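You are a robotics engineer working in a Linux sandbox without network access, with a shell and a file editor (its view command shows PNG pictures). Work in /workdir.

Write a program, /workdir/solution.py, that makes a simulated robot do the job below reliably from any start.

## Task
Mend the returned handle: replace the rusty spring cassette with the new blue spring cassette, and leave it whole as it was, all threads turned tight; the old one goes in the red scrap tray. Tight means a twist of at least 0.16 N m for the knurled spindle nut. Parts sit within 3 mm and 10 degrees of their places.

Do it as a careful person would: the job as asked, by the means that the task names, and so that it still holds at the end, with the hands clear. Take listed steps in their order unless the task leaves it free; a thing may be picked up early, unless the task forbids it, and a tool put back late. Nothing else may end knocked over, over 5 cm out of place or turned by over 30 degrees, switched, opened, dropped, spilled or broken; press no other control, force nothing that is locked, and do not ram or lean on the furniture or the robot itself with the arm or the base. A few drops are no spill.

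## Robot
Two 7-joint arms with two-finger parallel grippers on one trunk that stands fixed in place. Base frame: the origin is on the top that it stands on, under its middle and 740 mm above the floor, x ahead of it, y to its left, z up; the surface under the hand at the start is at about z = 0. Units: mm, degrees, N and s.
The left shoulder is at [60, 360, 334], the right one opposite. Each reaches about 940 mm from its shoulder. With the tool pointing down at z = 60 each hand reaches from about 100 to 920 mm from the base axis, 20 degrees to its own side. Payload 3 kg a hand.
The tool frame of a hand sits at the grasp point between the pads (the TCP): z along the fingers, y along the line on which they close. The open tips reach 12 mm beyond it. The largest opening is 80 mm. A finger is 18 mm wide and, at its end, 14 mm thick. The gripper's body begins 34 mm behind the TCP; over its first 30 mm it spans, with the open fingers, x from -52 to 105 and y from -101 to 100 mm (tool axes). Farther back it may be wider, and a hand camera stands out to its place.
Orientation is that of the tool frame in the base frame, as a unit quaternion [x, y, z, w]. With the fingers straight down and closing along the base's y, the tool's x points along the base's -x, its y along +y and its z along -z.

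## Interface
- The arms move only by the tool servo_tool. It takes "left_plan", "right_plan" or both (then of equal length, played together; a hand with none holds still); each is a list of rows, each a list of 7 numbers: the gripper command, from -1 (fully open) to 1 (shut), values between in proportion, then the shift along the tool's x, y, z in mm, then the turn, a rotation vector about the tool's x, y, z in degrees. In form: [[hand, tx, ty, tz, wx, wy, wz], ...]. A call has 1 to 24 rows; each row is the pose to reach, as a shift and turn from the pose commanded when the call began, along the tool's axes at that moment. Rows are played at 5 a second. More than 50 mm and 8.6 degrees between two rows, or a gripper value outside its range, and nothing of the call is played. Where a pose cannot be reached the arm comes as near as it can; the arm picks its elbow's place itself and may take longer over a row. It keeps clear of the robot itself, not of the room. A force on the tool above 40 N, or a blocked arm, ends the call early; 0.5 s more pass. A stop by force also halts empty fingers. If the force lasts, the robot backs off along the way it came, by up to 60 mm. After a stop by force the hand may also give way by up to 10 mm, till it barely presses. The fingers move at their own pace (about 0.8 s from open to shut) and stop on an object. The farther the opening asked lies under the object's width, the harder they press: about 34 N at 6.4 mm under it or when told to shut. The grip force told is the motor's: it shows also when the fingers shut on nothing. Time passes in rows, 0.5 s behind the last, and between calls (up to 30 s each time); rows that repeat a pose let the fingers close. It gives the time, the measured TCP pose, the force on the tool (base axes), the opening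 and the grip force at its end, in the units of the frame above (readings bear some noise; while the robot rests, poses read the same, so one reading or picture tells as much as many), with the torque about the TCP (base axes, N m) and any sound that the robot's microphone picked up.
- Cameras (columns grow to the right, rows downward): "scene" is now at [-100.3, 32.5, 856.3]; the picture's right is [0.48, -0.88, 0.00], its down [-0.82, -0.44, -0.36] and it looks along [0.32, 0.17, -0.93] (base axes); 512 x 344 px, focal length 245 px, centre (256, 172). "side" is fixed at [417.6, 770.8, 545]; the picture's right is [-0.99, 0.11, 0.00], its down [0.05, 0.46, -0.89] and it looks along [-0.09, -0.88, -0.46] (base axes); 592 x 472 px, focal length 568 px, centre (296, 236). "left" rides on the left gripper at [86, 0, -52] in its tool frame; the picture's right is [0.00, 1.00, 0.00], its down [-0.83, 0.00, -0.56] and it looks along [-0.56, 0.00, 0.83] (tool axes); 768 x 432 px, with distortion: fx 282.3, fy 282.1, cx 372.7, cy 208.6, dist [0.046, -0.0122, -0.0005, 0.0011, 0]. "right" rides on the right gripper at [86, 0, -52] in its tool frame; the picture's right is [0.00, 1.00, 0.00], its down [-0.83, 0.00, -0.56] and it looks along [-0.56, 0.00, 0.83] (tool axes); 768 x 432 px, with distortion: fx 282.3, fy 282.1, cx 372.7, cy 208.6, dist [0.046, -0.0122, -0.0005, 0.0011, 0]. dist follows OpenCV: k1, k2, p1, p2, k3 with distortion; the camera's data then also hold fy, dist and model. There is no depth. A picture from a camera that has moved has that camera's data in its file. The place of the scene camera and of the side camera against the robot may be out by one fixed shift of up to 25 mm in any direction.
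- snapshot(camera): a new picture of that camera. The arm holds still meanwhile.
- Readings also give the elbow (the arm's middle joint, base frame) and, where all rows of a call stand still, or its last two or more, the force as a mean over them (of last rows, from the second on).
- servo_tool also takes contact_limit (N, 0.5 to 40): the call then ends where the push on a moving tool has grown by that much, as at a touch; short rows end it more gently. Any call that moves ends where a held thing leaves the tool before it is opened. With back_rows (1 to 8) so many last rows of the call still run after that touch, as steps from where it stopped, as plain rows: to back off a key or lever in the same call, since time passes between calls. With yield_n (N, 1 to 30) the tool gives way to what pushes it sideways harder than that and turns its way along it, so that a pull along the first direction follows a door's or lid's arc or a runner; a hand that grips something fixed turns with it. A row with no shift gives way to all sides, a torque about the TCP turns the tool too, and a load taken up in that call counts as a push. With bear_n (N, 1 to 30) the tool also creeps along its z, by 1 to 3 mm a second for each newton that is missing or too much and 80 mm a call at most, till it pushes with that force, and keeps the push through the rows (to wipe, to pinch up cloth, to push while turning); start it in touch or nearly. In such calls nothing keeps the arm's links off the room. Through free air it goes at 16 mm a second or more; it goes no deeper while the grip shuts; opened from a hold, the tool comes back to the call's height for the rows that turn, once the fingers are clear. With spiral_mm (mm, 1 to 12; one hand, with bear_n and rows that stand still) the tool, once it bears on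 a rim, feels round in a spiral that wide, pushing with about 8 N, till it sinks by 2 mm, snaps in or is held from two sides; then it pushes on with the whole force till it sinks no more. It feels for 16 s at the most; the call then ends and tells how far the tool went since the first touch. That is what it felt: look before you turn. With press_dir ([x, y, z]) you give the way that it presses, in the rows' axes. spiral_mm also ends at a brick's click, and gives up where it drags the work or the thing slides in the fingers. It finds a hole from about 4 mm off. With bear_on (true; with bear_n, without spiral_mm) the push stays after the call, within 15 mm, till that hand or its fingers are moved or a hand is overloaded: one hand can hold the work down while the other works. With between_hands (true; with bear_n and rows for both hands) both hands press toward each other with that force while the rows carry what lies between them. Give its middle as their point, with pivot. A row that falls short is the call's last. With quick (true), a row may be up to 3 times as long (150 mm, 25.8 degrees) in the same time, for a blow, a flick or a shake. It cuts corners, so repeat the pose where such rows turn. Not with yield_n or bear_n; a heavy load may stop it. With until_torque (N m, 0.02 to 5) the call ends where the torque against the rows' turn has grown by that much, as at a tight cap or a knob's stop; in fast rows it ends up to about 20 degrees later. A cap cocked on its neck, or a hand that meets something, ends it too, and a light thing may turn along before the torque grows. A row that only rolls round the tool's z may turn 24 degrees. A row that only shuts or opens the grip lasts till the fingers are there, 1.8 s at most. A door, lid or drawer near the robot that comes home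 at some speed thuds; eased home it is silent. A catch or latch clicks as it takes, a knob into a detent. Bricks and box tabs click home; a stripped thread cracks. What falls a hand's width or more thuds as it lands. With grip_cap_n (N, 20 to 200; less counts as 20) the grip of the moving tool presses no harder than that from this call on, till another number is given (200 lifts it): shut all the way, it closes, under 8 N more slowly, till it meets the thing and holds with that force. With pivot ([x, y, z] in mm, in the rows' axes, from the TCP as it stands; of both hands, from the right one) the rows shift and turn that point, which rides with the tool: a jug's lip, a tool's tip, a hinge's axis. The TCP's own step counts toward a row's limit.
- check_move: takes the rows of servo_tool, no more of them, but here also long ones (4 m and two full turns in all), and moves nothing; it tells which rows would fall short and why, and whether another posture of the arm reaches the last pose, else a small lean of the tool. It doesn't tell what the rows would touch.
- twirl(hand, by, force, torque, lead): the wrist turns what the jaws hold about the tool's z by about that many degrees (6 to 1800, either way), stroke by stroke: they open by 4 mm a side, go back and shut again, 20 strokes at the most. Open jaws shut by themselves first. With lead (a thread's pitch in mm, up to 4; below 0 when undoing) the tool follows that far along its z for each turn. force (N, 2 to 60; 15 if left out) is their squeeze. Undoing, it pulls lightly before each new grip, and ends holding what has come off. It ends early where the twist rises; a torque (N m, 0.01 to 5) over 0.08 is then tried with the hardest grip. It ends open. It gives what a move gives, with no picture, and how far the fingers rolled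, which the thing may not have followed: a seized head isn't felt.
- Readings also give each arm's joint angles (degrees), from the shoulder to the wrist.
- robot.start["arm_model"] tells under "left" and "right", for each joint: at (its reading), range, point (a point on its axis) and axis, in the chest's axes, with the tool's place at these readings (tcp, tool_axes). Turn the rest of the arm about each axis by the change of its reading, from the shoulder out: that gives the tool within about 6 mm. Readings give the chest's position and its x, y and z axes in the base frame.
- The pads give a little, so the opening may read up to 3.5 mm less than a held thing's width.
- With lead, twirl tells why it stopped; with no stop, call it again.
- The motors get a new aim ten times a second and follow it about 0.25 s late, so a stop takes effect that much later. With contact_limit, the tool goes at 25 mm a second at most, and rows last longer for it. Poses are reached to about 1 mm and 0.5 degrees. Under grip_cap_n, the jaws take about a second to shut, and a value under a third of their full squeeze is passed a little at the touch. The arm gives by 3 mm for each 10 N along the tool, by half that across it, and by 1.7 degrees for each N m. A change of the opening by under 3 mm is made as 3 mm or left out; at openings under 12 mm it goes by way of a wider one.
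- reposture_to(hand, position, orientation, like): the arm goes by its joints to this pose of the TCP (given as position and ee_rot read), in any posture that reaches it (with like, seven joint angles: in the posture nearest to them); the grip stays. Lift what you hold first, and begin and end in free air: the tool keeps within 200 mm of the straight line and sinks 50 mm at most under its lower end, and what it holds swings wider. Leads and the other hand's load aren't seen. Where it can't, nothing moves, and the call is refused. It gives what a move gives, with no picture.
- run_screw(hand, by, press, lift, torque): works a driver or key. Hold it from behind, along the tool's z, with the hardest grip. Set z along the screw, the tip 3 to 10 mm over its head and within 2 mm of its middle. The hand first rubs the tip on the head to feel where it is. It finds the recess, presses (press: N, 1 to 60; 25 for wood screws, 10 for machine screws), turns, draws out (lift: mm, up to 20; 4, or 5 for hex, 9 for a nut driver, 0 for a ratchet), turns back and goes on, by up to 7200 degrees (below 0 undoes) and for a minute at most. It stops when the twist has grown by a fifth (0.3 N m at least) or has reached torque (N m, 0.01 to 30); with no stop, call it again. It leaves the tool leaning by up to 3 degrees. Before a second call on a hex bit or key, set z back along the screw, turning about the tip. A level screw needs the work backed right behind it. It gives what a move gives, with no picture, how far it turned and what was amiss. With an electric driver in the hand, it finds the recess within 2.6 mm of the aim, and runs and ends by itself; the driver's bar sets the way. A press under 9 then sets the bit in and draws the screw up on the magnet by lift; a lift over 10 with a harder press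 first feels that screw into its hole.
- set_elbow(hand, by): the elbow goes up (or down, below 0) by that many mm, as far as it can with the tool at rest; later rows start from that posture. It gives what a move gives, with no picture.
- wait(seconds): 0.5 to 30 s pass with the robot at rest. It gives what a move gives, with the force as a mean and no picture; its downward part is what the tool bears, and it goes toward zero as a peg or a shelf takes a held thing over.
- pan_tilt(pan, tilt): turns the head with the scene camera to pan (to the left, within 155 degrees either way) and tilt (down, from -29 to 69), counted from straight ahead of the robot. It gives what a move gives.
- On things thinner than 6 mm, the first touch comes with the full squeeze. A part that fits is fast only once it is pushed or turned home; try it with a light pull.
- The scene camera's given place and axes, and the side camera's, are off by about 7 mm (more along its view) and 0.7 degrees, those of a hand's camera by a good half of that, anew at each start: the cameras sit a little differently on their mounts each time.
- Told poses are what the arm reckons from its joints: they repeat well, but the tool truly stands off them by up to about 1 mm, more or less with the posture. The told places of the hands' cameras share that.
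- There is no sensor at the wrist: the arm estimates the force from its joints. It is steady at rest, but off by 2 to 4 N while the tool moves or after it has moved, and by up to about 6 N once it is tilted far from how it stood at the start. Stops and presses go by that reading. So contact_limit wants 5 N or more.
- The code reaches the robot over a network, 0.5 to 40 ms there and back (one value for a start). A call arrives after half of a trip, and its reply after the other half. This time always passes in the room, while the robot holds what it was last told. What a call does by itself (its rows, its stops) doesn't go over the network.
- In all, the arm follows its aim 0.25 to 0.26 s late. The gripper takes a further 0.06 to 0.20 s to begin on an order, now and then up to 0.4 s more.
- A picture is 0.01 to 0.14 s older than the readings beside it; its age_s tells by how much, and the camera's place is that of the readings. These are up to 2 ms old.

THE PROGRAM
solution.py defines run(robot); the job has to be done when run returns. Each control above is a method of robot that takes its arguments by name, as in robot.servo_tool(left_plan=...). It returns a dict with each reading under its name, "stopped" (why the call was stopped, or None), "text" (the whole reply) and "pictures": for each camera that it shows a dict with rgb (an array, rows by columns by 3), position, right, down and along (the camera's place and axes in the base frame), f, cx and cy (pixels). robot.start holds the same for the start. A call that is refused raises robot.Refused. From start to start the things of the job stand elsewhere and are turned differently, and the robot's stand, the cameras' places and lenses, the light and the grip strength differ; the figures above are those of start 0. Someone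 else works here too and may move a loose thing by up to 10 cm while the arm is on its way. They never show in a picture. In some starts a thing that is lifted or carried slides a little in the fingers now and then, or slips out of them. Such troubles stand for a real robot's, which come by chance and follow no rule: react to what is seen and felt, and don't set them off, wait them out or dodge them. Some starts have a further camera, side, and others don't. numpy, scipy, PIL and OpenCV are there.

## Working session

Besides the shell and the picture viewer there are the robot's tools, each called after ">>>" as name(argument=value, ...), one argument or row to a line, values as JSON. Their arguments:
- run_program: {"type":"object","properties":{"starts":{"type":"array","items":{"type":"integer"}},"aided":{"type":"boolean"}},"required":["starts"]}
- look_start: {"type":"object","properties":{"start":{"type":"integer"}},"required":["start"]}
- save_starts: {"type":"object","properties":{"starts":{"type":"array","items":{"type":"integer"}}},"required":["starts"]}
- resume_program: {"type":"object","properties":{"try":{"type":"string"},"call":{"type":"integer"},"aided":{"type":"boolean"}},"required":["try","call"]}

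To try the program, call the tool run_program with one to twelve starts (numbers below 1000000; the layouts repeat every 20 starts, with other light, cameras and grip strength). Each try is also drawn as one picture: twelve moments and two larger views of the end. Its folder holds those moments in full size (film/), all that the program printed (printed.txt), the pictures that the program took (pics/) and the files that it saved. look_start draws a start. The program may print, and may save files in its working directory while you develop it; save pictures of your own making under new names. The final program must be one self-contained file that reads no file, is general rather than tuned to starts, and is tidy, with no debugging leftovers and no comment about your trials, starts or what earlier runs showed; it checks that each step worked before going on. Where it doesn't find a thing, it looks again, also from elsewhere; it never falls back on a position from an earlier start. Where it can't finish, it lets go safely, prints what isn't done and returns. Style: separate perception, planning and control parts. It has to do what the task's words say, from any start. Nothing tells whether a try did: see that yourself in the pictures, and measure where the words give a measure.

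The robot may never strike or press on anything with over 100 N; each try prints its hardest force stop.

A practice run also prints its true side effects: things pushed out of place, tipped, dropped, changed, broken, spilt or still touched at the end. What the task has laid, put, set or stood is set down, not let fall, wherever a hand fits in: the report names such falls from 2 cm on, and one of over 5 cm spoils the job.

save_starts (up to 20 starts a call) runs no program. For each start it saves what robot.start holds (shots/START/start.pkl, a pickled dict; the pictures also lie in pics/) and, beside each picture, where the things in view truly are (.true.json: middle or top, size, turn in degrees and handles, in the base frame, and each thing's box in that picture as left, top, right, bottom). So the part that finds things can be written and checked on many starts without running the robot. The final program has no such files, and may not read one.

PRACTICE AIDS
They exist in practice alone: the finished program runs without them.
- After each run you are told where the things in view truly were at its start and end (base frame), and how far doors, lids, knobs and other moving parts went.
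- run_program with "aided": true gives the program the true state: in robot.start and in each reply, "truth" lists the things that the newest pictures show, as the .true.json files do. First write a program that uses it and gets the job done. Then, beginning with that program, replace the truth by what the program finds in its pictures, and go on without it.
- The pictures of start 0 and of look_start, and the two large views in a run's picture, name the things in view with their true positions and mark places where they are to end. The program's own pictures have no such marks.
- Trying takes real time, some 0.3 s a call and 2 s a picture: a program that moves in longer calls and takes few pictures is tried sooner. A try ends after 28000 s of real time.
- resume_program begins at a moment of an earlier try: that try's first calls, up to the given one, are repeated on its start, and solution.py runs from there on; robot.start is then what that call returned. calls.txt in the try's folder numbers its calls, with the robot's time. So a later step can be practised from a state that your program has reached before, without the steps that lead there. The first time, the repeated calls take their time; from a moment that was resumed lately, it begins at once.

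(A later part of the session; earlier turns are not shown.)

```bash
cd /workdir; sed -n 1,330p src/c_planning.py
```

```text
# ======================================================================================
# Planning
# ======================================================================================

HOVER = 75.0                                    # the hand looks at its work from this far back
DRAWN_IN = np.array([0.0, -30, 0, 140, 0, 70, 0])
CLOSEST = 3.0                                   # least gap between the arm and the room
ELBOW_ROOM = 24.0                               # the robot keeps its arms this much farther apart
RELAY = 4.0                                     # what it costs to set a part down and take it anew
SWEEP = 4.0                                     # what it costs to take a part from aside
WIDEST = 80.0
MEETING = (400.0, 0.0, 420.0)                   # where one hand passes a part to the other
OTHER = {"left": "right", "right": "left"}
FINGER_BALLS, FOREARM_BALLS = 16, 13
LEANS = (0, 10, -10, 20, -20, 30, 40)
EVERY_WAY = np.arange(0, 360, 15)
CAMERA_PLACE, CAMERA_AXIS = np.array([86.0, 0, -52]), np.array([-0.56, 0, 0.83])
STRAIGHT_DOWN = 34                              # the lean at which the camera looks straight down


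def part_balls(part):
    """Balls (x, y, z, radius) that cover a part, in its frame."""
    size = min(part.height / 2, 7.0)
    angles = np.radians(np.arange(0, 360, 30))
    rim = (part.radius - size + 2) * np.c_[np.cos(angles), np.sin(angles)]
    spots = [*rim, (0, 0), (part.reach - size, 0)]
    return np.array([(x, y, z, size) for x, y in spots for z in (size, part.height - size)])


def hand_balls(opening):
    """Balls (x, y, z, radius) that cover the hand, in the tool frame; those of the fingers come first."""
    half = opening / 2
    fingers = [(x, s * (half + y), z, r) for s in (-1, 1) for x in (-3, 3)
               for y, z, r in ((7, 5, 7), (8, -6, 8), (14, -18, 10), (20, -28, 11))]
    body = [(x, y, z, 16) for x in (-15, 15) for y in np.linspace(-86, 86, 8) for z in (-50, -78, -106)]
    block = [(-45, y, z, 9) for y in (-9, 9) for z in (-41, -62)]
    camera = [(86, 0, -52, 21), (66, 0, -74, 11), (46, 0, -90, 11)]
    wrist = [(0, 0, z, 48) for z in (-135, -175, -215)]
    return np.array(fingers + body + block + camera + wrist, float)


class Chain:
    """The kinematics of one arm. Its methods take stacks of postures, in degrees."""

    def __init__(self, model, chest):
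        self.zero = np.array(model["at"], float)
        self.low, self.high = np.array(model["range"], float).T
        self.points = carry(chest, np.array(model["point"], float))
        self.axes = np.array(model["axis"], float) @ chest[:3, :3].T
        self.axes /= np.linalg.norm(self.axes, axis=1, keepdims=True)
        self.tool = chest @ shift(*model["tcp"])
        self.tool[:3, :3] = chest[:3, :3] @ Rotation.from_matrix(np.transpose(model["tool_axes"])).as_matrix()
        self.shoulder = self.points[1]

    def forward(self, joints):
        """The tool's poses, and a point on and the direction of each joint's axis."""
        joints = np.atleast_2d(joints)
        link, points, axes = np.tile(np.eye(4), (len(joints), 1, 1)), [], []
        for point, axis, angles in zip(self.points, self.axes, (joints - self.zero).T):
            points.append(link[:, :3, :3] @ point + link[:, :3, 3])
            axes.append(link[:, :3, :3] @ axis)
            step = np.tile(np.eye(4), (len(joints), 1, 1))
            step[:, :3, :3] = Rotation.from_rotvec(np.outer(angles, axis), degrees=True).as_matrix()
            step[:, :3, 3] = point - step[:, :3, :3] @ point
            link = link @ step
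        return link @ self.tool, np.stack(points, 1), np.stack(axes, 1)

    def usual_postures(self, tools, swivel=0.0):
        """Rough postures with the elbow up, from which to solve for the tool poses."""
        x, y = (tools[:, :2, 3] - 200 * tools[:, :2, 2] - self.shoulder[:2]).T
        facing = np.degrees(np.arctan2(y, x)) * self.axes[0, 2]
        joints = np.tile([0.0, 10, swivel, 130, 0, 40, 0], (len(tools), 1))
        joints[:, 0] = facing - swivel
        error = np.swapaxes(self.forward(joints)[0], 1, 2)[:, :3, :3] @ tools[:, :3, :3]
        roll = np.degrees(np.arctan2(error[:, 1, 0] - error[:, 0, 1], error[:, 0, 0] + error[:, 1, 1]))
        joints[:, 6] = roll * np.sign(self.axes[6] @ self.tool[:3, 2])
        return joints

    def solve(self, tools, joints):
        """Postures for the tool poses, near the given ones, and how far they keep from the joints' ends."""
        joints, middle = np.array(joints, float), (self.low[6] + self.high[6]) / 2
        for _ in range(25):
            poses, points, axes = self.forward(joints)
            twist = Rotation.from_matrix(tools[:, :3, :3] @ np.swapaxes(poses[:, :3, :3], 1, 2)).as_rotvec()
            error = np.c_[(tools - poses)[:, :3, 3] / 300, twist]
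            if np.abs(error).max() < 1e-4:
                break
            rates = np.concatenate([np.cross(axes, poses[:, None, :3, 3] - points) / 300, axes], axis=2)
            change = (rates @ np.linalg.solve(np.swapaxes(rates, 1, 2) @ rates + 1e-3 * np.eye(6),
                                              error[..., None]))[..., 0]
            joints += np.degrees(change * np.minimum(1, 0.4 / (np.abs(change).max(1, keepdims=True) + 1e-9)))
            joints[:, :6] = joints[:, :6].clip(self.low[:6], self.high[:6])
        joints[:, 6] = middle + wrap(joints[:, 6] - middle)
        slack = np.minimum(joints - self.low, self.high - joints).min(1)
        return joints, np.where(np.abs(error).max(1) < 2e-3, slack, -1.0)

    def roll_to_middle(self, joints):
        """The turn about the tool's z that brings the last joint to the middle of its range."""
        return ((self.low[6] + self.high[6]) / 2 - joints[6]) * np.sign(self.axes[6] @ self.tool[:3, 2])

    def drawn_in(self, joints):
        """The posture with the hand high and near the shoulder, facing the same way."""
        return np.r_[joints[0] + joints[2], DRAWN_IN[1:6], joints[6]].clip(self.low + 5, self.high - 5)

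    def parked(self, spot):
        """The posture with the hand out to the side, and the slim side of the shoulder toward a spot close by."""
        way = spot[:2] - self.shoulder[:2]
        facing = np.clip(bearing(way) * self.axes[0, 2], -40, 100) if np.linalg.norm(way) < 280 else 40
        return np.array([facing, -10, -50 - facing, 115, 0, 65, 0])

    def balls(self, joints):
        """The tool's poses, and the centres and radii of balls that cover the forearm and the upper arm."""
        poses, points, axes = self.forward(joints)
        shoulder, elbow, wrist = points[:, 1], points[:, 3], points[:, 5]
        forearm = axes[:, 4] * np.sign(((wrist - elbow) * axes[:, 4]).sum(1, keepdims=True))
        balls = [(wrist - back * forearm, radius) for back, radius in ((0, 55), (240, 60), (310, 60))]
        balls += [(wrist - back * forearm + s * out * axes[:, 5], radius) for s in (-1, 1)
                  for back, out, radius in ((0, 78, 52), (60, 85, 42), (120, 70, 42), (180, 30, 55))]
        balls += [(elbow + s * 55 * axes[:, 3], 60) for s in (-1, 1)]
        balls += [(shoulder + share * (points[:, 2] - shoulder), 62) for share in (0.35, 0.7)]
        balls += [(shoulder + s * 72 * axes[:, 1], 60) for s in (-1, 1)]
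        return poses, np.stack([centre for centre, _ in balls], 1), np.array([radius for _, radius in balls], float)

    def forearm(self, joints):
        """The centres and radii of the balls that cover the forearm."""
        _, centres, radii = self.balls(joints)
        return centres[:, :FOREARM_BALLS], radii[:FOREARM_BALLS]


def box(pose, x0, x1, y0, y1, z0, z1):
    middle = shift((x0 + x1) / 2, (y0 + y1) / 2, (z0 + z1) / 2)
    return inverse(pose @ middle), np.array([x1 - x0, y1 - y0, z1 - z0]) / 2, 0.0


def drum(pose, radius, z0, z1):
    return inverse(pose @ shift(0, 0, (z0 + z1) / 2)), np.array([radius, (z1 - z0) / 2]), 0.0


def ball(centre, radius):
    return shift(*-centre), np.zeros(3), radius


def top(solid):
    into, half, rounding = solid
    return inverse(into)[2, 3] + half[-1] + rounding


def gaps(solids, centres, radii):
    """For each set of balls (n, k, 3): its least distance from the solids."""
    least = np.full(len(centres), np.inf)
    for into, half, rounding in solids:
        local = np.abs(centres @ into[:3, :3].T + into[:3, 3])
        if len(half) == 2:
            local = np.stack([np.hypot(local[..., 0], local[..., 1]), local[..., 2]], axis=-1)
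        beyond = local - half
        distance = np.linalg.norm(np.maximum(beyond, 0), axis=-1) + np.minimum(beyond.max(-1), 0)
        least = np.minimum(least, (distance - rounding - radii).min(-1))
    return least


class Room:
    """What is known of the bench: the fixed things, and where the loose parts lie."""

    def __init__(self, chains):
        self.chains = chains
        self.handle = self.tray = self.leaflet = None
        self.parts = {}
        self.fallen = set()             # parts that lie askew or on other things
        self.upside_down = set()        # these have the poses that they seem to have
        self.make_way(np.zeros(3))

    def make_way(self, spot):
        """Choose for each arm how it waits while the other works at the spot."""
        self.parking = {side: chain.parked(spot) for side, chain in self.chains.items()}

    def trunk(self):
        """The robot's mast and the feet of its arms."""
        here = np.eye(4)
        solids = [drum(here, 48, 0, 85), box(here, -170, 78, -28, 28, 84, 108),
                  box(shift(-15, 0, 100) @ turn(0, -10, 0), -18, 18, -16, 16, 0, 800)]
        for chain in self.chains.values():
            foot = shift(*chain.shoulder[:2], 0)
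            solids += [box(foot, -155, 0, -95, 95, 0, 100), drum(foot, 103, 0, 141), drum(foot, 64, 141, 390)]
        return solids

    def furniture(self):
        """The holder with the handle, the leaflet and the tray, and zones to keep out of for all else."""
        if self.handle is None:
            return [box(np.eye(4), 130, 1000, -700, 700, 0, 275)]
        solids = [box(self.handle, *size) for size in (
            (-56, 56, -151, 151, 0, HOLDER_FOOT), (-36, 36, -124, 124, 0, PLATE_TOP - 1), (-80, 0, -13, 13, 0, 40),
            (-4, 4, -4, 4, 0, STUD_TOP))]
        solids += [box(self.handle, -50, 50, y - half, y + half, 0, height)
                   for y in CLAMP_PLACES for half, height in ((14, PLATE_TOP - 1), (10, CLAMP_TOP))]
        solids += [box(self.handle, *size) for size in (
            (225, 800, -900, -380, 0, 140), (225, 800, 285, 900, 0, 140), (385, 800, -900, 900, 0, 900))]
        if self.leaflet is None:
            solids.append(box(self.handle @ shift(70, 0, 0) @ LEAFLET_SLOPE, 0, 300, -330, 330, 0, 310))
        else:
            solids += [box(self.leaflet @ LEAFLET_SLOPE, -6, 10, -215, 215, 0, 312),
                       box(self.leaflet, 40, 200, -215, 215, 0, 70)]
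        if self.tray is not None:
            solids += [box(self.tray, *size, 0, 27) for size in (
                (-57, -50, -77, 77), (50, 57, -77, 77), (-57, 57, -77, -70), (-57, 57, 70, 77))]
        return solids

    def loose(self, without):
        return [drum(pose, part.reach, 0, part.height) for part, pose in self.parts.items() if part not in without]

    def parked_arm(self, working):
        chain = self.chains[OTHER[working]]
        _, centres, radii = chain.balls(self.parking[OTHER[working]])
        return ([ball(centre, radius + ELBOW_ROOM) for centre, radius in zip(centres[0], radii)]
                + [drum(shift(*chain.shoulder[:2], 0), 60 + ELBOW_ROOM, 140, 390)])

    def stacked(self):
        return [part for part, pose in self.parts.items() if self.handle is not None and apart(pose, self.handle) < 6]

    def over_handle(self, pose):
        return self.handle is not None and bool((np.abs((inverse(self.handle) @ pose)[:2, 3]) < (60, 130)).all())

    def in_tray(self, part):
        return part in self.parts and self.floor(part.middle(self.parts[part])[None])[0] == TRAY_FLOOR

    def set_handle(self, handle):
        """Take a better pose for the handle, and with it for the parts on its spindle."""
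        self.parts.update({part: handle @ inverse(self.handle) @ self.parts[part] for part in self.stacked()})
        self.handle = handle

    def floor(self, places):
        """The height of the bench, the tray, the holder, the handle's plate or a clamp at each of the places (n, 3)."""
        heights = np.zeros(len(places))
        clamps = [(self.handle @ shift(0, y, 0), (47, 10), CLAMP_TOP) for y in CLAMP_PLACES]
        for pose, half, height in [(self.tray, (50, 70), TRAY_FLOOR), (self.handle, (55, 150), HOLDER_FOOT),
                                   (self.handle, (33, 120), PLATE_TOP), *clamps]:
            heights[(np.abs(carry(inverse(pose), places)[:, :2]) < half).all(1)] = height
        return heights

    def floor_for(self, part):
        """The same with the other parts on it. The cup is hollow and goes over them."""
        def floor(places):
            heights = self.floor(places)
            for other, pose in self.parts.items() if part is not CUP else ():
                on_it = np.linalg.norm(places[:, :2] - pose[:2, 3], axis=1) < other.radius
                heights = np.maximum(heights, on_it * (pose[2, 3] + other.height))
            return heights

        return floor

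    def supported(self, part, places):
        """Which of the places (n, 3) are on the floor there, and not inside something that stands on the bench."""
        return (self.floor(places) == places[:, 2]) & ((places[:, 2] > 0) | self.open_bench(places, 2, [part]))

    def resting_places(self, part, spot, span):
        """The places round the spot where a fallen part may rest, and those on top of the stud."""
        step = min(part.radius / 4, 5)
        places = grid(span, span, step) + spot
        places[:, 2] = self.floor_for(part)(places)
        on_stud = grid(16, 16, step) + raised(self.handle, STUD_TOP)[:3, 3]
        return np.vstack([places[(places[:, 2] > 0) | self.open_bench(places, 2)],
                          on_stud[np.abs(on_stud - spot)[:, :2].max(1) <= span]])

    def open_bench(self, places, gap, without=()):
        """Which of the places (n, 3) have that much free bench round them."""
        solids = self.trunk() + self.furniture() + self.loose(without) + [box(self.tray, -57, 57, -77, 77, 0, 27)]
        return gaps(solids, places[:, None] * [1, 1, 0] + [0, 0, 6], gap) > 0


@dataclass
class Goal:
    """The poses in which a part may end, and what each costs."""
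    places: np.ndarray
    costs: np.ndarray
    kind: str = "bench"

    @classmethod
    def among(cls, kind, spots, costs, yaws):
        places = np.array([spot @ turn(0, 0, yaw) for spot in spots for yaw in yaws])
        return cls(places, np.repeat(np.array(costs, float), len(yaws)), kind)


@dataclass
class Leg:
    """One carry of a part: by which arm, with which grip (the tool's pose in the part's frame), and where to.

    In a tight place the wide open jaws come down aside of the part and sweep it to their middle.
    """
    side: str
    grip: np.ndarray
    aside: float
    opening: float
    goal: Goal
    cost: float

    def tool(self, pose):
        return pose @ self.grip @ shift(0, self.aside, 0)


class Planner:
    """Chooses arm, grip, places and ways that keep clear of the room."""

    def __init__(self, room):
        self.room = room
        self.shunned = {side: [] for side in room.chains}       # postures in which an arm was blocked
        self.shunned_places = []

    def shun(self, side, posture):
        self.shunned[side].append(posture)
        self.shunned_places.append(self.room.chains[side].forward(posture)[0][0, :3, 3] * [1, 1, 0])

    def clearance(self, side, joints, opening, solids, load=None):
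        """For each posture the gap between the arm, with its load (balls in the tool frame), and the solids."""
        chain = self.room.chains[side]
        hand = hand_balls(opening) if load is None else np.vstack([hand_balls(opening), load])
        return np.minimum(gaps(solids, carry(chain.forward(joints)[0], hand[:, :3]), hand[:, 3]),
                          gaps(solids, *chain.forearm(joints)))

    def stances(self, side, tools, opening, part=None, back=HOVER, margin=CLOSEST):
        """For each tool pose: what it costs to work there (inf if the arm can't), and the posture to look from."""
        room, chain = self.room, self.room.chains[side]
        solids = room.trunk() + room.parked_arm(side) + room.furniture() + room.loose([part])
        (fingers, body), hovers = np.split(hand_balls(opening), [FINGER_BALLS]), tools @ shift(0, 0, -back)
        if part is not None and opening > part.opening:
            widths = np.linspace(2 * part.radius, opening, 4)
            fingers = np.vstack([hand_balls(width)[:FINGER_BALLS] for width in widths])
        gap = np.min([gaps(solids, carry(tools @ shift(0, 0, -back * share), body[:, :3]), body[:, 3])
                      for share in (0, 0.33, 0.67, 1)], axis=0)
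        gap = np.minimum(gap, (carry(tools, body[:, :3])[..., 2] - body[:, 3]).min(1))
        finger_balls = carry(tools, fingers[:, :3])
```

```bash
cd /workdir; sed -n 330,640p src/c_planning.py
```

```text
        finger_balls = carry(tools, fingers[:, :3])
        tips = (finger_balls[..., 2] - fingers[:, 3]).min()
        beside = [solid for solid in solids if top(solid) > tips + 2 - margin]
        gap = np.minimum(gap, gaps(beside, finger_balls, fingers[:, 3]))
        costs, postures = np.full(len(tools), np.inf), np.zeros((len(tools), 7))
        free = np.flatnonzero(gap > margin)
        for swivel in (0, -45, 45) if len(free) else ():
            low, low_slack = chain.solve(tools[free], chain.usual_postures(tools[free], swivel))
            high, high_slack = chain.solve(hovers[free], low)
            slack = np.where(np.abs(high - low).max(1) < 40, np.minimum(low_slack, high_slack), -1)
            least = np.minimum.reduce([gap[free]] + [gaps(solids, *chain.forearm(joints)) for joints in (low, high)])
            cost = (np.maximum(0, 18 - slack) / 5) ** 2 + (np.maximum(0, 16 - least) / 5) ** 2 + abs(swivel) / 60
            cost += 5 * sum(np.abs(high - posture).max(1) < 20 for posture in self.shunned[side])
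            cost[(slack < 5 + margin) | (least < margin)] = np.inf
            better = cost < costs[free]
            costs[free[better]], postures[free[better]] = cost[better], high[better]
        return costs, postures

    def sights(self, side, spot, distance, lean, start, taken=()):
        """Postures from which the camera looks at the spot from that far off.

        The handiest come first, and those with the camera near one of the places already taken last.
        """
        back = shift(*-(CAMERA_PLACE + distance * CAMERA_AXIS))
        yaws = EVERY_WAY if distance < 300 else np.array([0, -15, 15, -30, 30])
        tools = np.array([tool_pose(spot, yaw, lean) @ back for yaw in yaws])
        costs, postures = self.stances(side, tools, WIDEST, back=0)
        if distance < 300:
            lines = carry(tools, CAMERA_PLACE + np.outer(np.arange(0, distance - 20, 10), CAMERA_AXIS))
            costs += np.clip(10 - gaps(self.room.trunk() + self.room.furniture(), lines, 0), 0, 20) / 6
        costs += np.abs(postures - start).max(1) / 200 if distance < 300 else np.abs(yaws) / 10
        cameras = carry(tools, CAMERA_PLACE[None])[:, 0]
        sameness = sum(np.maximum(0, 3 - np.linalg.norm(cameras - place, axis=1) / 50) for place in taken)
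        return [postures[i] for i in np.argsort(costs + sameness) if costs[i] < 6]

    def onlooker(self, spot, side):
        """The arm that gets a close look at the spot from more sides; the given one unless it is much worse."""
        ways = {name: len(self.sights(name, spot, 200, 5, DRAWN_IN)) for name in OTHER}
        return side if ways[side] >= min(5, ways[OTHER[side]]) else OTHER[side]

    def calibration_postures(self, side, start):
        """Postures for close views of the handle from as many sides as the arm can."""
        spot = (self.room.handle @ shift(0, 30, PLATE_TOP))[:3, 3]
        slanted = sorted(self.sights(side, spot, 185, 0, start), key=lambda joints: joints[6])
        chosen = [slanted[i] for i in sorted(set(np.linspace(0, len(slanted) - 1, 4).astype(int))) if slanted]
        if chosen and abs(chosen[0][6] - start[6]) > abs(chosen[-1][6] - start[6]):
            chosen.reverse()
        return self.sights(side, spot, 200, STRAIGHT_DOWN - 4, start)[:1] + chosen

    def spindle(self, part):
        yaws = [part.lug_way] if part.keyed else EVERY_WAY
        return Goal.among("spindle", [raised(self.room.handle, part.seat)], [0], yaws)

    def plate(self, part):
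        """The nut's or the cam's waiting place on the handle's plate."""
        spot = self.room.handle @ shift(0, {NUT: 54, CAM: -58}[part], PLATE_TOP)
        return Goal.among("plate", [spot], [0], [part.lug_way] if part.keyed else EVERY_WAY)

    def tray(self, _part):
        offsets = grid(14, 28, 14)
        spots = [self.room.tray @ shift(x, y, TRAY_FLOOR) for x, y, _ in offsets]
        return Goal.among("tray", spots, np.linalg.norm(offsets, axis=1) / 20, EVERY_WAY[::2])

    def bench(self, part):
        """Free places on the bench, the roomy ones near the handle first."""
        room = self.room
        spots = grid(160, 400, 40) + [260, 0, 0]
        spots = spots[room.open_bench(spots, part.reach + 20, [part])]
        cramped = sum(~room.open_bench(spots, gap, [part]) for gap in (60, 75, 90))
        crowded = sum(np.linalg.norm(spots - pose[:3, 3], axis=1) < 170 for other, pose in room.parts.items()
                      if other is not part and (pose[2, 3] < 2 or other in room.fallen))
        detour = sum(np.linalg.norm(spots - pose[:3, 3], axis=1)
                     for pose in (room.handle, room.parts.get(part, room.handle)))
        shunned = sum(np.linalg.norm(spots - place, axis=1) < 70 for place in self.shunned_places)
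        costs = detour / 300 + 0.5 * cramped + 2 * crowded + 4 * shunned
        return Goal.among("bench", [shift(*spot) for spot in spots], costs, EVERY_WAY[::2])

    def rest(self, part, grip):
        """Places on the bench where the part, however it is held, comes down as nearly flat as the hand allows."""
        pose = min((tool_pose((0, 0, 0), 0, lean) @ inverse(grip) for lean in range(-20, 41, 5)), key=tilt)
        pose = raised(shift(*-part.middle(pose)) @ pose, part.middle_height(pose[2, 2]))
        bench = self.bench(part)
        return Goal(bench.places @ pose, bench.costs + (tilt(pose) / 25) ** 2, "rest")

    @staticmethod
    def grips(part, lean=0, lug_free=False, yaws=EVERY_WAY):
        """Tool poses in the part's frame, with their costs. In the handle the fingers must keep off the lug."""
        off_square = np.abs(wrap(2 * yaws)) / 2 * part.keyed
        usable = (off_square <= 30) | lug_free
        tips = part.rise + 9 * np.sin(np.radians(abs(lean)))
        grips = [tool_pose((0, 0, tips + 3), yaw, lean) @ shift(0, 0, -9) for yaw in yaws[usable]]
        return np.array(grips), abs(lean) / 10 + 0.4 * np.minimum(off_square[usable] / 30, 2) ** 2

    def best_place(self, side, part, grip, goal, start=None):
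        """Where in the goal the arm best puts the part with that grip: cost, the part's pose, posture above it.

        With a posture to start from, the part is in the hand already, a little off the plan; then less room will do.
        """
        best, order, margin = (np.inf, None, None), np.argsort(goal.costs), CLOSEST if start is None else 1.0
        for batch in np.array_split(order, len(order) // 200 + 1):
            if goal.costs[batch[0]] >= best[0]:
                break
            costs, postures = self.stances(side, goal.places[batch] @ grip, part.opening, part, margin=margin)
            costs += goal.costs[batch] + (0 if start is None else np.abs(postures - start).max(1) / 200)
            if costs.min() < best[0]:
                best = costs.min(), goal.places[batch[costs.argmin()]], postures[costs.argmin()]
        return best

    def direct_leg(self, side, part, goal):
        """The best way in which the arm takes the part from where it lies to the goal; None if it can't."""
        stacked = part in self.room.stacked()
        leans = (0,) if goal.kind == "spindle" or (stacked and part is not OLD) else LEANS
        lug_free = not (goal.kind == "spindle" or stacked)
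        best, least = None, np.inf
        for way, lean in itertools.product((0, -1, 1) if lug_free else (0,), leans):
            if SWEEP * abs(way) + abs(lean) / 10 + goal.costs.min() >= least:
                continue
            grips, costs = self.grips(part, lean, lug_free, np.arange(0, 360, 5) if way else EVERY_WAY)
            opening = WIDEST if way else part.opening
            toward_lug = -way * grips[:, 0, 1]
            asides = way * (opening / 2 - 3.5 - np.maximum(part.radius, (part.reach + 1) * toward_lug))
            tools = self.room.parts[part] @ grips @ np.array([shift(0, aside, 0) for aside in asides])
            costs = costs + SWEEP * abs(way) + self.stances(side, tools, opening, part)[0]
            for i in np.argsort(costs)[:len(costs) if len(goal.places) == 1 else 1]:
                if costs[i] + goal.costs.min() < least:
                    cost = costs[i] + self.best_place(side, part, grips[i], goal)[0]
                    if cost < least:
                        best, least = Leg(side, grips[i], asides[i], opening, goal, cost), cost
        return best

    def fallen_grips(self, part):
        """Sets of tool poses at a part that leans or stands on its rim, with their costs and the jaws' opening.

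        The jaws go across its width, so that the hand can tip it; where they don't fit in, across its faces.
        There they may be a little askew and off its middle.
        """
        pose, leans = self.room.parts[part], np.arange(-30, 61, 5)
        depths = 6 * np.cos(np.radians(leans)) + 9 * np.sin(np.radians(abs(leans)))
        leans = leans[depths < part.middle_height(pose[2, 2]) - 1]
        for yaw, play in itertools.product(range(0, 360, 90 if tilt(pose) > 35 else 30), (18, 8)):
            by_faces = yaw % 180 == 90 and tilt(pose) > 35
            askews = (0, -10, 10, -20, 20) if by_faces and play > 10 else (0,)
            ways = np.array(list(itertools.product(leans, askews, (0, -6, 6) if by_faces else (0,))))
            if len(ways) and (tilt(pose) >= 75 or not by_faces):
                tools = [tool_pose(part.middle(pose), bearing(pose[:3, 2]) + yaw + askew, lean)
                         @ shift(aside, 0, -6 - by_faces * part.radius / 2) for lean, askew, aside in ways]
                costs = np.abs(ways) @ [0, 0.1, 0.2] + 2 * (play < 10) + (yaw % 180 > 0)
                yield np.array(tools), costs, min(WIDEST, (part.height if by_faces else 2 * part.reach) + play)

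    def righting_leg(self, side, part):
        """The best way in which the arm lays down a part that leans or stands on its rim; None if it can't."""
        options, best, least = [], None, np.inf
        for tools, costs, opening in self.fallen_grips(part):
            costs = costs + self.stances(side, tools, opening, part)[0]
            options += [(cost, tool, opening) for cost, tool in zip(costs, tools) if np.isfinite(cost)]
        for cost, tool, opening in sorted(options, key=lambda option: option[0])[:60]:
            grip = inverse(self.room.parts[part]) @ tool
            goal = self.rest(part, grip)
            if cost + goal.costs.min() < least - 0.5:
                cost += self.best_place(side, part, grip, goal)[0]
                if cost < least:
                    best, least = Leg(side, grip, 0.0, opening, goal, cost), cost
        return best

    def handover(self, sides, part, goal):
        """The places on the bench from which one of the arms can take the part on to the goal."""
        grips, grip_costs = self.grips(part)
        bench, onward = self.bench(part), np.inf
        for side in sides:
            costs = grip_costs + [self.best_place(side, part, grip, goal)[0] for grip in grips]
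            if np.isfinite(costs.min()):
                there = self.stances(side, bench.places @ grips[costs.argmin()], part.opening, part)[0]
                onward = np.minimum(onward, there + costs.min())
        costs = bench.costs + 2 * onward
        return Goal(bench.places[np.isfinite(costs)], costs[np.isfinite(costs)])

    def next_leg(self, part, goal, fitter):
        """The next carry toward the goal. Only the arm called fitter works on the spindle."""
        def cheapest(legs):
            return min(filter(None, legs), key=lambda leg: leg.cost + 3 * (leg.side != fitter), default=None)

        def best(sides, goal):
            return cheapest(self.direct_leg(side, part, goal) for side in sides if len(goal.places))

        room = self.room
        takers = [fitter] if part in room.stacked() else list(room.chains)
        bringers = [fitter] if goal.kind == "spindle" else list(room.chains)
        if tilt(room.parts[part]) > 1:
            return cheapest(self.righting_leg(side, part) for side in takers)
        if part in room.upside_down or part in room.fallen and goal.kind == "spindle":
            return best(takers, self.bench(part))
        direct = best([side for side in takers if side in bringers], goal)
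        if direct and direct.cost < RELAY + 2:
            return direct
        relay = best(takers, self.handover(bringers, part, goal))
        if direct and (relay is None or direct.cost < relay.cost + RELAY):
            return direct
        return relay or best(takers, self.bench(part))

    def hindrance(self, part, goal, fitter):
        """A part on the bench that keeps the hands from this one and can be moved; None if there is none."""
        room = self.room
        for other in [other for other in (CUP, NEW) if other in room.parts.keys() - {part, *room.stacked()}]:
            pose = room.parts.pop(other)
            helps = self.next_leg(part, goal, fitter)
            room.parts[other] = pose
            if helps and self.next_leg(other, self.bench(other), fitter):
                return other
        return None

    def rake_ways(self, part):
        """The free ways along which a flat part can slide to the open bench."""
        room, pose = self.room, self.room.parts[part]
        ways = np.vstack([ring(length, 0, LIGHT, 0, 12)[:, :3] for length in (35, 70)])
        solids = [solid for solid in room.trunk() + room.furniture() + room.loose([part]) if top(solid) > pose[2, 3] + 2]
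        clear = np.array([gaps(solids, part.middle(pose) + share * ways[:, None], part.radius)
                          for share in np.linspace(0, 1, 6)])
        return ways[(clear.min(0) >= np.minimum(clear[0], 0)) & room.open_bench(pose[:3, 3] + ways, part.reach, [part])]

    def raking(self, part):
        """How shut finger tips, pressed on a part that lies flat and low, draw it to where the jaws fit round it.

        Returns the arm, its tool pose, the posture from which it goes there, and the way; None if they can't.
        """
        pose, best, least = self.room.parts[part], None, np.inf
        if tilt(pose) > 1 or pose[2, 3] > HOLDER_FOOT + 2:
            return None
        tools = np.array([frame(pose[:3, 3], yaw) @ tool_pose((part.radius / 3, 0, part.height), 0, lean)
                          @ shift(9 * np.sign(lean), 0, -12) for yaw in EVERY_WAY for lean in range(0, 46, 5)])
        grips = np.vstack([self.grips(part, lean, True)[0] for lean in LEANS])
        starts = {side: self.stances(side, tools, 0, part) for side in OTHER}
        for way, (side, (costs, postures)) in itertools.product(self.rake_ways(part), starts.items()):
            usable, end = np.flatnonzero(costs < least), raised(shift(*way), -pose[2, 3])
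            if len(usable):
                costs = costs[usable] + sum(self.stances(side, move @ tools[usable], 0, part)[0]
                                            for move in (shift(*way / 2), end))
                onward = self.stances(side, end @ pose @ grips, part.opening, part)[0].min()
                cost = costs.min() + onward + np.linalg.norm(way) / 20
                if cost < least:
                    best, least = (side, tools[usable[costs.argmin()]], postures[usable[costs.argmin()]], way), cost
        return best

    def meeting(self, giver, part, grip):
        """How the giver passes an upside down part to the other hand, in the air and with the jaws crossed.

        Returns the new grip, and for each arm its tool pose and the posture from which it goes there.
        """
        toward_giver = np.sign(self.room.chains[giver].shoulder[1])
        places = np.array([shift(*MEETING) @ turn(-90 * toward_giver, 0, 0) @ turn(0, 0, roll) for roll in EVERY_WAY])
        places = np.vstack([places, places])
        yaws = heading(part.flip @ grip) + np.repeat([-90, 90], len(EVERY_WAY))
        grips = self.grips(part, 0, True, yaws)[0]
        tools = {giver: places @ grip, OTHER[giver]: places @ part.flip @ grips}
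        stances = {side: self.stances(side, tools[side], WIDEST) for side in tools}
        costs = sum(costs for costs, _ in stances.values())
        best = costs.argmin()
        if np.isinf(costs[best]):
            raise Trouble(f"the hands can't meet to turn the {part.name} over")
        return grips[best], {side: (tools[side][best], stances[side][1][best]) for side in tools}

    def fitter(self):
        """The arm that stands better to the whole length of the handle."""
        tools = np.vstack([self.room.handle @ shift(0, y, 120) @ self.grips(NUT)[0] for y in (-90, 0, 90)])
        return min(self.room.chains, key=lambda side: np.minimum(self.stances(side, tools, 50)[0], 5).mean())

    def route(self, side, start, goal, opening, load=None):
        """Postures that lead from one to the other, clear of the room; None if there are none.

        If no way keeps well clear of the robot too, that is left to the robot, which guards itself.
        """
        room, ends = self.room, np.array([start, goal])
        things = room.furniture() + room.loose([])
        for solids in (things + room.trunk() + room.parked_arm(side), things):
            wanted = min(20.0, self.clearance(side, ends, opening, solids, load).min() - 2)
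            best, widest = None, min(CLOSEST, wanted)
            for way in self.detours(room.chains[side], ends):
                stops = [start] + way + [goal]
                path = [np.linspace(a, b, int(np.abs(b - a).max() / 3) + 2) for a, b in zip(stops, stops[1:])]
                gap = self.clearance(side, np.vstack(path), opening, solids, load).min()
                if gap >= wanted:
                    return stops[1:]
                if gap > widest:
                    best, widest = stops[1:], gap
            if best is not None:
                return best
        return None

    @staticmethod
    def detours(chain, ends):
        """Lists of postures to pass between the two ends, the plain ones first."""
        tools, lifts = chain.forward(ends)[0], []
        for height, outward in itertools.product((150, 200, 260, 330, 400), (0, 90)):
            lifted = tools.copy()
            lifted[:, 2, 3] = np.maximum(tools[:, 2, 3], height)
            lifted[:, 0, 3] += outward * (tools[:, 0, 3] < 200)
            joints, slack = chain.solve(lifted, ends.clip(chain.low + 12, chain.high - 12))
            useful = (slack > 2) & (np.abs(lifted - tools).max((1, 2)) > 10) & (np.abs(joints - ends).max(1) < 70)
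            lifts.append([[joints[i]] * int(useful[i]) for i in (0, 1)])
        drawn_in = [chain.drawn_in(joints) for joints in ends]
        for middle in ([], drawn_in[:1], drawn_in[1:], drawn_in):
            for leaving, arriving in [([], [])] + lifts:
                yield leaving + middle + arriving
```

```bash
cd /workdir; sed -n 1,340p src/d_control.py
```

```text
# ======================================================================================
# Control
# ======================================================================================

GRIP_FORCE = 40.0
TIGHT = 0.25                                    # N m; the job asks for 0.16, and the arm's reading is rough
SEATED = 5.0                                    # a part that has slid in the fingers seems that far above its seat
CARRY_HEIGHT = STUD_TOP + 7                     # for a part that has slid as far as it can
STILL = np.eye(4)
SURVEY_SPOTS = ((290, -60, 0), (290, 170, 0), (290, -270, 0), (150, -130, 0), (150, 130, 0))
SWEEP_SPOTS = [(130, y, 0) for y in (-170, 0, 170)] + [(340, y, 0) for y in (-500, -300, -100, 100, 300, 500)]


@dataclass
class Load:
    """A part in the hand, and the tool's pose in the part's frame."""
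    part: Part
    grip: np.ndarray

    @property
    def balls(self):
        balls = part_balls(self.part)
        return np.c_[carry(inverse(self.grip), balls[:, :3]), balls[:, 3]]


class Arm:
    """One arm with its gripper and camera. Its aim is the pose last commanded, its pose the one last read."""

    def __init__(self, robot, side):
        self.robot, self.side = robot, side
        self.mount_error, self.calibrated = np.zeros(6), False
        self.jaw_command, self.load, self.heard = -1.0, None, ""
        self.read(robot.start)
        self.aim = self.pose

    def read(self, reply):
        def reading(name):
            return np.array(reply[f"{self.side}_{name}"], float)

        self.pose = shift(*reading("position"))
        self.pose[:3, :3] = Rotation.from_quat(reading("ee_rot")).as_matrix()
        self.joints, self.opening = reading("joint angles"), float(reading("opening"))
        self.heard += "".join(line for line in reply["text"].splitlines() if line.startswith("heard"))

    def call(self, control, **arguments):
        """Use one of the robot's controls, and notice at once when the load is lost."""
        try:
            reply = getattr(self.robot, control)(**arguments)
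        except self.robot.Refused as refusal:
            raise Blocked(f"{control} was refused: {refusal}") from None
        self.read(reply)
        if self.load and not self.holds(self.load.part, self.load.grip):
            self.load, self.aim = None, self.pose
            raise Mishap("it has slipped out of the fingers")
        return reply

    def look(self):
        return View(self.robot.snapshot(camera=self.side)["pictures"][self.side], self.mount_error)

    def play(self, steps, **options):
        """Play poses that are given from the aim, one row each. False if the call was stopped."""
        plan = np.array([[self.jaw_command, *step[:3, 3], *rotation_vector(step)] for step in steps])
        stopped = self.call("servo_tool", **{f"{self.side}_plan": plan.tolist()}, **options)["stopped"]
        self.aim = self.pose if stopped or "bear_n" in options else self.aim @ steps[-1]
        return not stopped

    def move(self, target, step=25.0, **options):
        """Go straight to the target, so many mm a row. False if the call was stopped."""
        while True:
            rest = inverse(self.aim) @ target
            way, spin = rest[:3, 3], rotation_vector(rest)
            count = int(max(np.linalg.norm(way) / step, np.linalg.norm(spin) / 8)) + 1
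            shares = np.arange(1, min(count, 24) + 1) / count
            if not self.play([shift(*way * share) @ turn(*spin * share) for share in shares], **options):
                return False
            if count <= 24:
                return True

    def is_at(self, target, within=2.0):
        miss = inverse(target) @ self.pose
        return np.linalg.norm(miss[:3, 3]) < within and np.linalg.norm(rotation_vector(miss)) < 2

    def reach(self, target, **options):
        """Go straight to the target through free air, and see to it that the tool is there."""
        for within in (1.3, 2.0, 2.0):
            unhindered = self.move(target, **options)
            if self.is_at(target, within if unhindered else 2.0):
                return
            if not unhindered:
                raise Blocked("the hand was stopped on its way")
            self.aim = self.pose
        raise Blocked("the hand fell short of its place")

    def swing(self, pose, posture):
        """Go by the joints to the pose, in about that posture."""
        stopped = self.call("reposture_to", hand=self.side, position=pose[:3, 3].tolist(), like=posture.tolist(),
                            orientation=Rotation.from_matrix(pose[:3, :3]).as_quat().tolist())["stopped"]
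        self.aim = pose if self.is_at(pose) else self.pose
        if stopped:
            raise Mishap(f"the arm was {stopped}")

    def open(self, opening):
        self.jaw_command, self.load = 1 - 2 * min(opening, WIDEST) / WIDEST, None
        self.play([STILL])

    def shut(self):
        self.jaw_command = 1.0
        self.play([STILL] * 3, grip_cap_n=GRIP_FORCE)

    def holds(self, part, grip=STILL):
        """Whether the jaws are as far apart as the part keeps them, across its width or its faces."""
        least, most = (part.height,) * 2 if abs(grip[2, 1]) > 0.7 else (2 * part.radius, part.radius + part.reach)
        return least - 4.5 < self.opening < most + 2.5

    def twirl(self, by, force):
        """Turn what is between the jaws along its thread. Returns how far, and whether it stopped early."""
        self.load = None
        reply = self.call("twirl", hand=self.side, by=by, force=force, lead=float(np.sign(by)) * THREAD_PITCH)
        self.aim = self.pose
        return abs(reply["fingers rolled"]), bool(reply["stopped"])


class Job:
    """The steps of the repair. One arm works at a time, while the other is parked."""

    def __init__(self, robot):
        chest = shift(*robot.start["chest position"])
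        chest[:3, :3] = np.transpose(robot.start["chest axes"])
        self.arms = {side: Arm(robot, side) for side in OTHER}
        self.room = Room({side: Chain(robot.start["arm_model"][side], chest) for side in OTHER})
        self.planner = Planner(self.room)
        self.arm = self.arms["right"]
        self.fitter = self.stance = None
        self.survey_spots = list(SURVEY_SPOTS)
        self.surveying, self.first_views = True, []

    def steps(self):
        """The job in its order: what each step is, and what does it."""
        plan = self.planner
        return [("find the handle, the tray and the new cassette", self.survey),
                ("take off the dust cup", lambda: self.bring(CUP, plan.bench)),
                ("take off the nut", lambda: self.bring(NUT, plan.plate)),
                ("take off the stop cam", lambda: self.bring(CAM, plan.plate)),
                ("put the rusty cassette in the scrap tray", self.scrap),
                ("fit the blue cassette", lambda: self.bring(NEW, plan.spindle)),
                ("fit the stop cam", lambda: self.bring(CAM, plan.spindle)),
                ("fit the nut and turn it tight", lambda: self.bring(NUT, plan.spindle)),
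                ("press on the dust cup", lambda: self.bring(CUP, plan.spindle))]

    # ---- getting about ----

    def follow(self, postures, end=None):
        """Go through the postures, by the joints or else with the tool along the same way; end is the last pose."""
        arm, chain, hops = self.arm, self.room.chains[self.arm.side], []
        for start, goal in zip([arm.joints] + postures, postures):
            hops += list(np.linspace(start, goal, int(np.abs(goal - start)[:6].max() / 45) + 2)[1:])
        poses = chain.forward(np.array(hops))[0]
        if end is not None:
            poses[-1] = end
        for pose, posture in zip(poses, hops):
            try:
                arm.swing(pose, posture)
            except Blocked:
                for stop in [*chain.forward(np.linspace(arm.joints, posture, 5)[1:-1])[0], pose]:
                    arm.reach(stop)

    def travel(self, posture, pose=None):
        arm = self.arm
        self.stance = arm.side, posture
        way = self.planner.route(arm.side, arm.joints, posture, arm.opening, arm.load and arm.load.balls)
        if way is None:
            raise Blocked("there is no free way for the arm")
        self.follow(way, pose)

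    def use(self, side):
        """Make ready to work with one arm: the other is parked, and this one's camera is calibrated."""
        self.park(self.arms[OTHER[side]])
        self.arm = self.arms[side]
        if not self.arm.calibrated:
            self.calibrate()

    def park(self, arm):
        self.arm, parking = arm, self.room.parking[arm.side]
        if np.abs(arm.joints - parking).max() > 20:
            self.travel(parking)

    def centre_wrist(self):
        """Roll the hand till its last joint has room to turn either way."""
        arm = self.arm
        arm.reach(arm.aim @ turn(0, 0, self.room.chains[arm.side].roll_to_middle(arm.joints)))

    def back_off(self):
        """Take the open hand away from whatever it is next to."""
        arm = self.arm
        if arm.pose[2, 3] < 70 + PLATE_TOP * self.room.over_handle(arm.pose):
            arm.reach(arm.aim @ shift(0, 0, -HOVER))

    def views_from(self, postures):
        """The picture from each of the postures that the arm gets to."""
        for posture in postures:
            with contextlib.suppress(Blocked):
                self.travel(posture)
                view = self.arm.look()
                if self.surveying:
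                    self.first_views.append((self.arm.side, posture, view))
                yield view

    def views_of(self, spot, *sights):
        """Pictures of the spot, one for each distance and lean, or as near to them as the arm can get."""
        def postures(distance, lean):
            for farther, steeper in itertools.product((0, 45, 90), (0, 12, -12)):
                found = self.planner.sights(arm.side, spot, distance + farther, lean + steeper, arm.joints, taken)
                yield from found[:2]

        arm, taken = self.arm, []
        for sight in sights:
            for view in itertools.islice(self.views_from(itertools.islice(postures(*sight), 2)), 1):
                taken.append(view.place)
                yield view

    def revisit(self):
        """Pairs of pictures: those that were taken first, and new ones from the same places."""
        pairs = []
        for side, posture, before in self.first_views:
            self.use(side)
            self.arm.open(WIDEST)
            before.correct(self.arm.mount_error)
            pairs += [(before, after) for after in self.views_from([posture])]
        return pairs

    def overviews(self):
        """Pictures of the bench from above, each from another place."""
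        for _ in SURVEY_SPOTS:
            self.survey_spots.append(self.survey_spots.pop(0))
            yield from self.views_of(self.survey_spots[-1], (430, STRAIGHT_DOWN))

    # ---- finding things ----

    def survey(self):
        """Find the handle, the tray, the leaflet and the new cassette, and choose the arm for the spindle."""
        room = self.room
        for side in ("left", "right"):
            self.arm = self.arms[side]
            self.follow([room.chains[side].drawn_in(self.arm.joints)] + [room.parking[side]] * (side == "left"))
        views, handle = [], None
        for view in self.overviews():
            views.append(view)
            handle = find_handle(view) if handle is None else handle
            room.tray = find_tray(view) if room.tray is None else room.tray
            if handle is not None and room.tray is not None:
                break
        else:
            raise Trouble("the handle or the scrap tray is not to be seen")
        slanted = list(self.views_of(handle[:3, 3] + [230, 0, 0], (500, 10)))
        room.handle, room.leaflet = handle, find_leaflet(views[-1:] + slanted, handle)
        room.parts = {part: raised(handle, part.seat) @ turn(0, 0, part.lug_way) for part in (OLD, CAM, NUT, CUP)}
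        self.fitter = self.planner.fitter()
        self.use(self.fitter)
        self.surveying = False
        tries = [find_part(view, NEW, shift(250, 0, 0), 520, lambda places: room.supported(NEW, places))
                 for view in views]
        room.parts[NEW], share = max(tries, key=by_score)
        if share < SEEN:
            self.search(NEW, room.parts[NEW][:3, 3])

    def calibrate(self):
        """Learn how the camera sits on the hand, and where exactly the handle is."""
        arm, room = self.arm, self.room
        arm.calibrated, views = True, list(self.views_from(self.planner.calibration_postures(arm.side, arm.joints)))
        mount_error, handle, share = calibrate(views, room.handle) if len(views) >= 3 else (None, None, 0)
        if share > 0.4:
            arm.mount_error = mount_error
            if arm.side == self.fitter:
                room.set_handle(handle)
        elif arm.side == self.fitter:
            raise Trouble("the handle is not seen well enough to work on it")

    def sweep(self, spot):
        """Close pictures of the whole bench, one at a time, those near the spot first."""
        for place in sorted(np.array(SWEEP_SPOTS), key=lambda place: np.linalg.norm(place - spot)):
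            self.use(self.planner.onlooker(place, self.arm.side))
            yield from self.views_of(place, (280, STRAIGHT_DOWN))

    def sightings(self, part, spot, views):
        """A close look at each thing that may be the part, first in the given views, then all over the bench.

        The nut and the cam are small and easily mistaken, so for them only what has changed counts.
        """
        room, tried = self.room, []
        pairs = self.revisit() if part in (NUT, CAM) else []
        close = [after for _, after in pairs if np.linalg.norm(after.place - room.handle[:3, 3]) < 350]
        for views in filter(None, itertools.chain([close, views], zip(self.sweep(spot)))):
            places = room.resting_places(part, views[0].aim, 230)
            found = find_fallen(views, part, places[~unchanged(pairs, places + [0, 0, 10])], room.floor_for(part))
            for middle in [part.middle(pose) for pose, score in found[:4] if score > 0.7 * part.plain]:
                if all(np.linalg.norm(middle - other) > 12 for other in tried):
                    tried.append(middle)
                    sighting = self.inspect(part, middle)
                    if sighting.sureness and not unchanged(pairs, part.middle(sighting.pose)[None])[0]:
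                        yield sighting

    def search(self, part, spot):
        """Find a part that was last known to be near the spot, however it lies now."""
        room, best = self.room, Sighting()
        room.parts.pop(part, None)
        room.fallen.discard(part)
        views = list(self.views_of(spot, (280, STRAIGHT_DOWN), (280, 10)))
        on_spindle = [find_on_spindle(view, part, room.handle) for view in views]
        if len(views) > 1 and min(share for _, share in on_spindle) > SEEN:
            room.parts[part] = on_spindle[-1][0]
            return
        for sighting in self.sightings(part, spot, views):
            best = max(best, sighting, key=lambda sighting: sighting.sureness)
            if best.sureness >= 1:
                break
        if best.sureness < 0.45:
            raise Trouble(f"the {part.name} is not to be seen")
        room.parts[part] = best.pose
        if not best.flat:
            room.fallen.add(part)
        if best.sureness < 0.7:
            raise OutOfReach(f"the {part.name} is not seen well enough to be taken")

    def inspect(self, part, middle):
        """Take a close look at what may be the part."""
        self.use(self.planner.onlooker(middle, self.arm.side))
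        views = list(self.views_of(middle, (200, STRAIGHT_DOWN), (200, 5), (200, 5)))
        return sight_part(views, part, middle, self.room) if len(views) > 1 else Sighting()

    def locate(self, part, view):
        """Find a part in a close view. Returns by how many mm and degrees it lay off.

        A fainter outline will do where the part is expected than anywhere else.
        """
        room, expected, flipped = self.room, self.room.parts[part], False
        if part in room.stacked():
            pose, share = find_on_spindle(view, part, room.handle)
        else:
```

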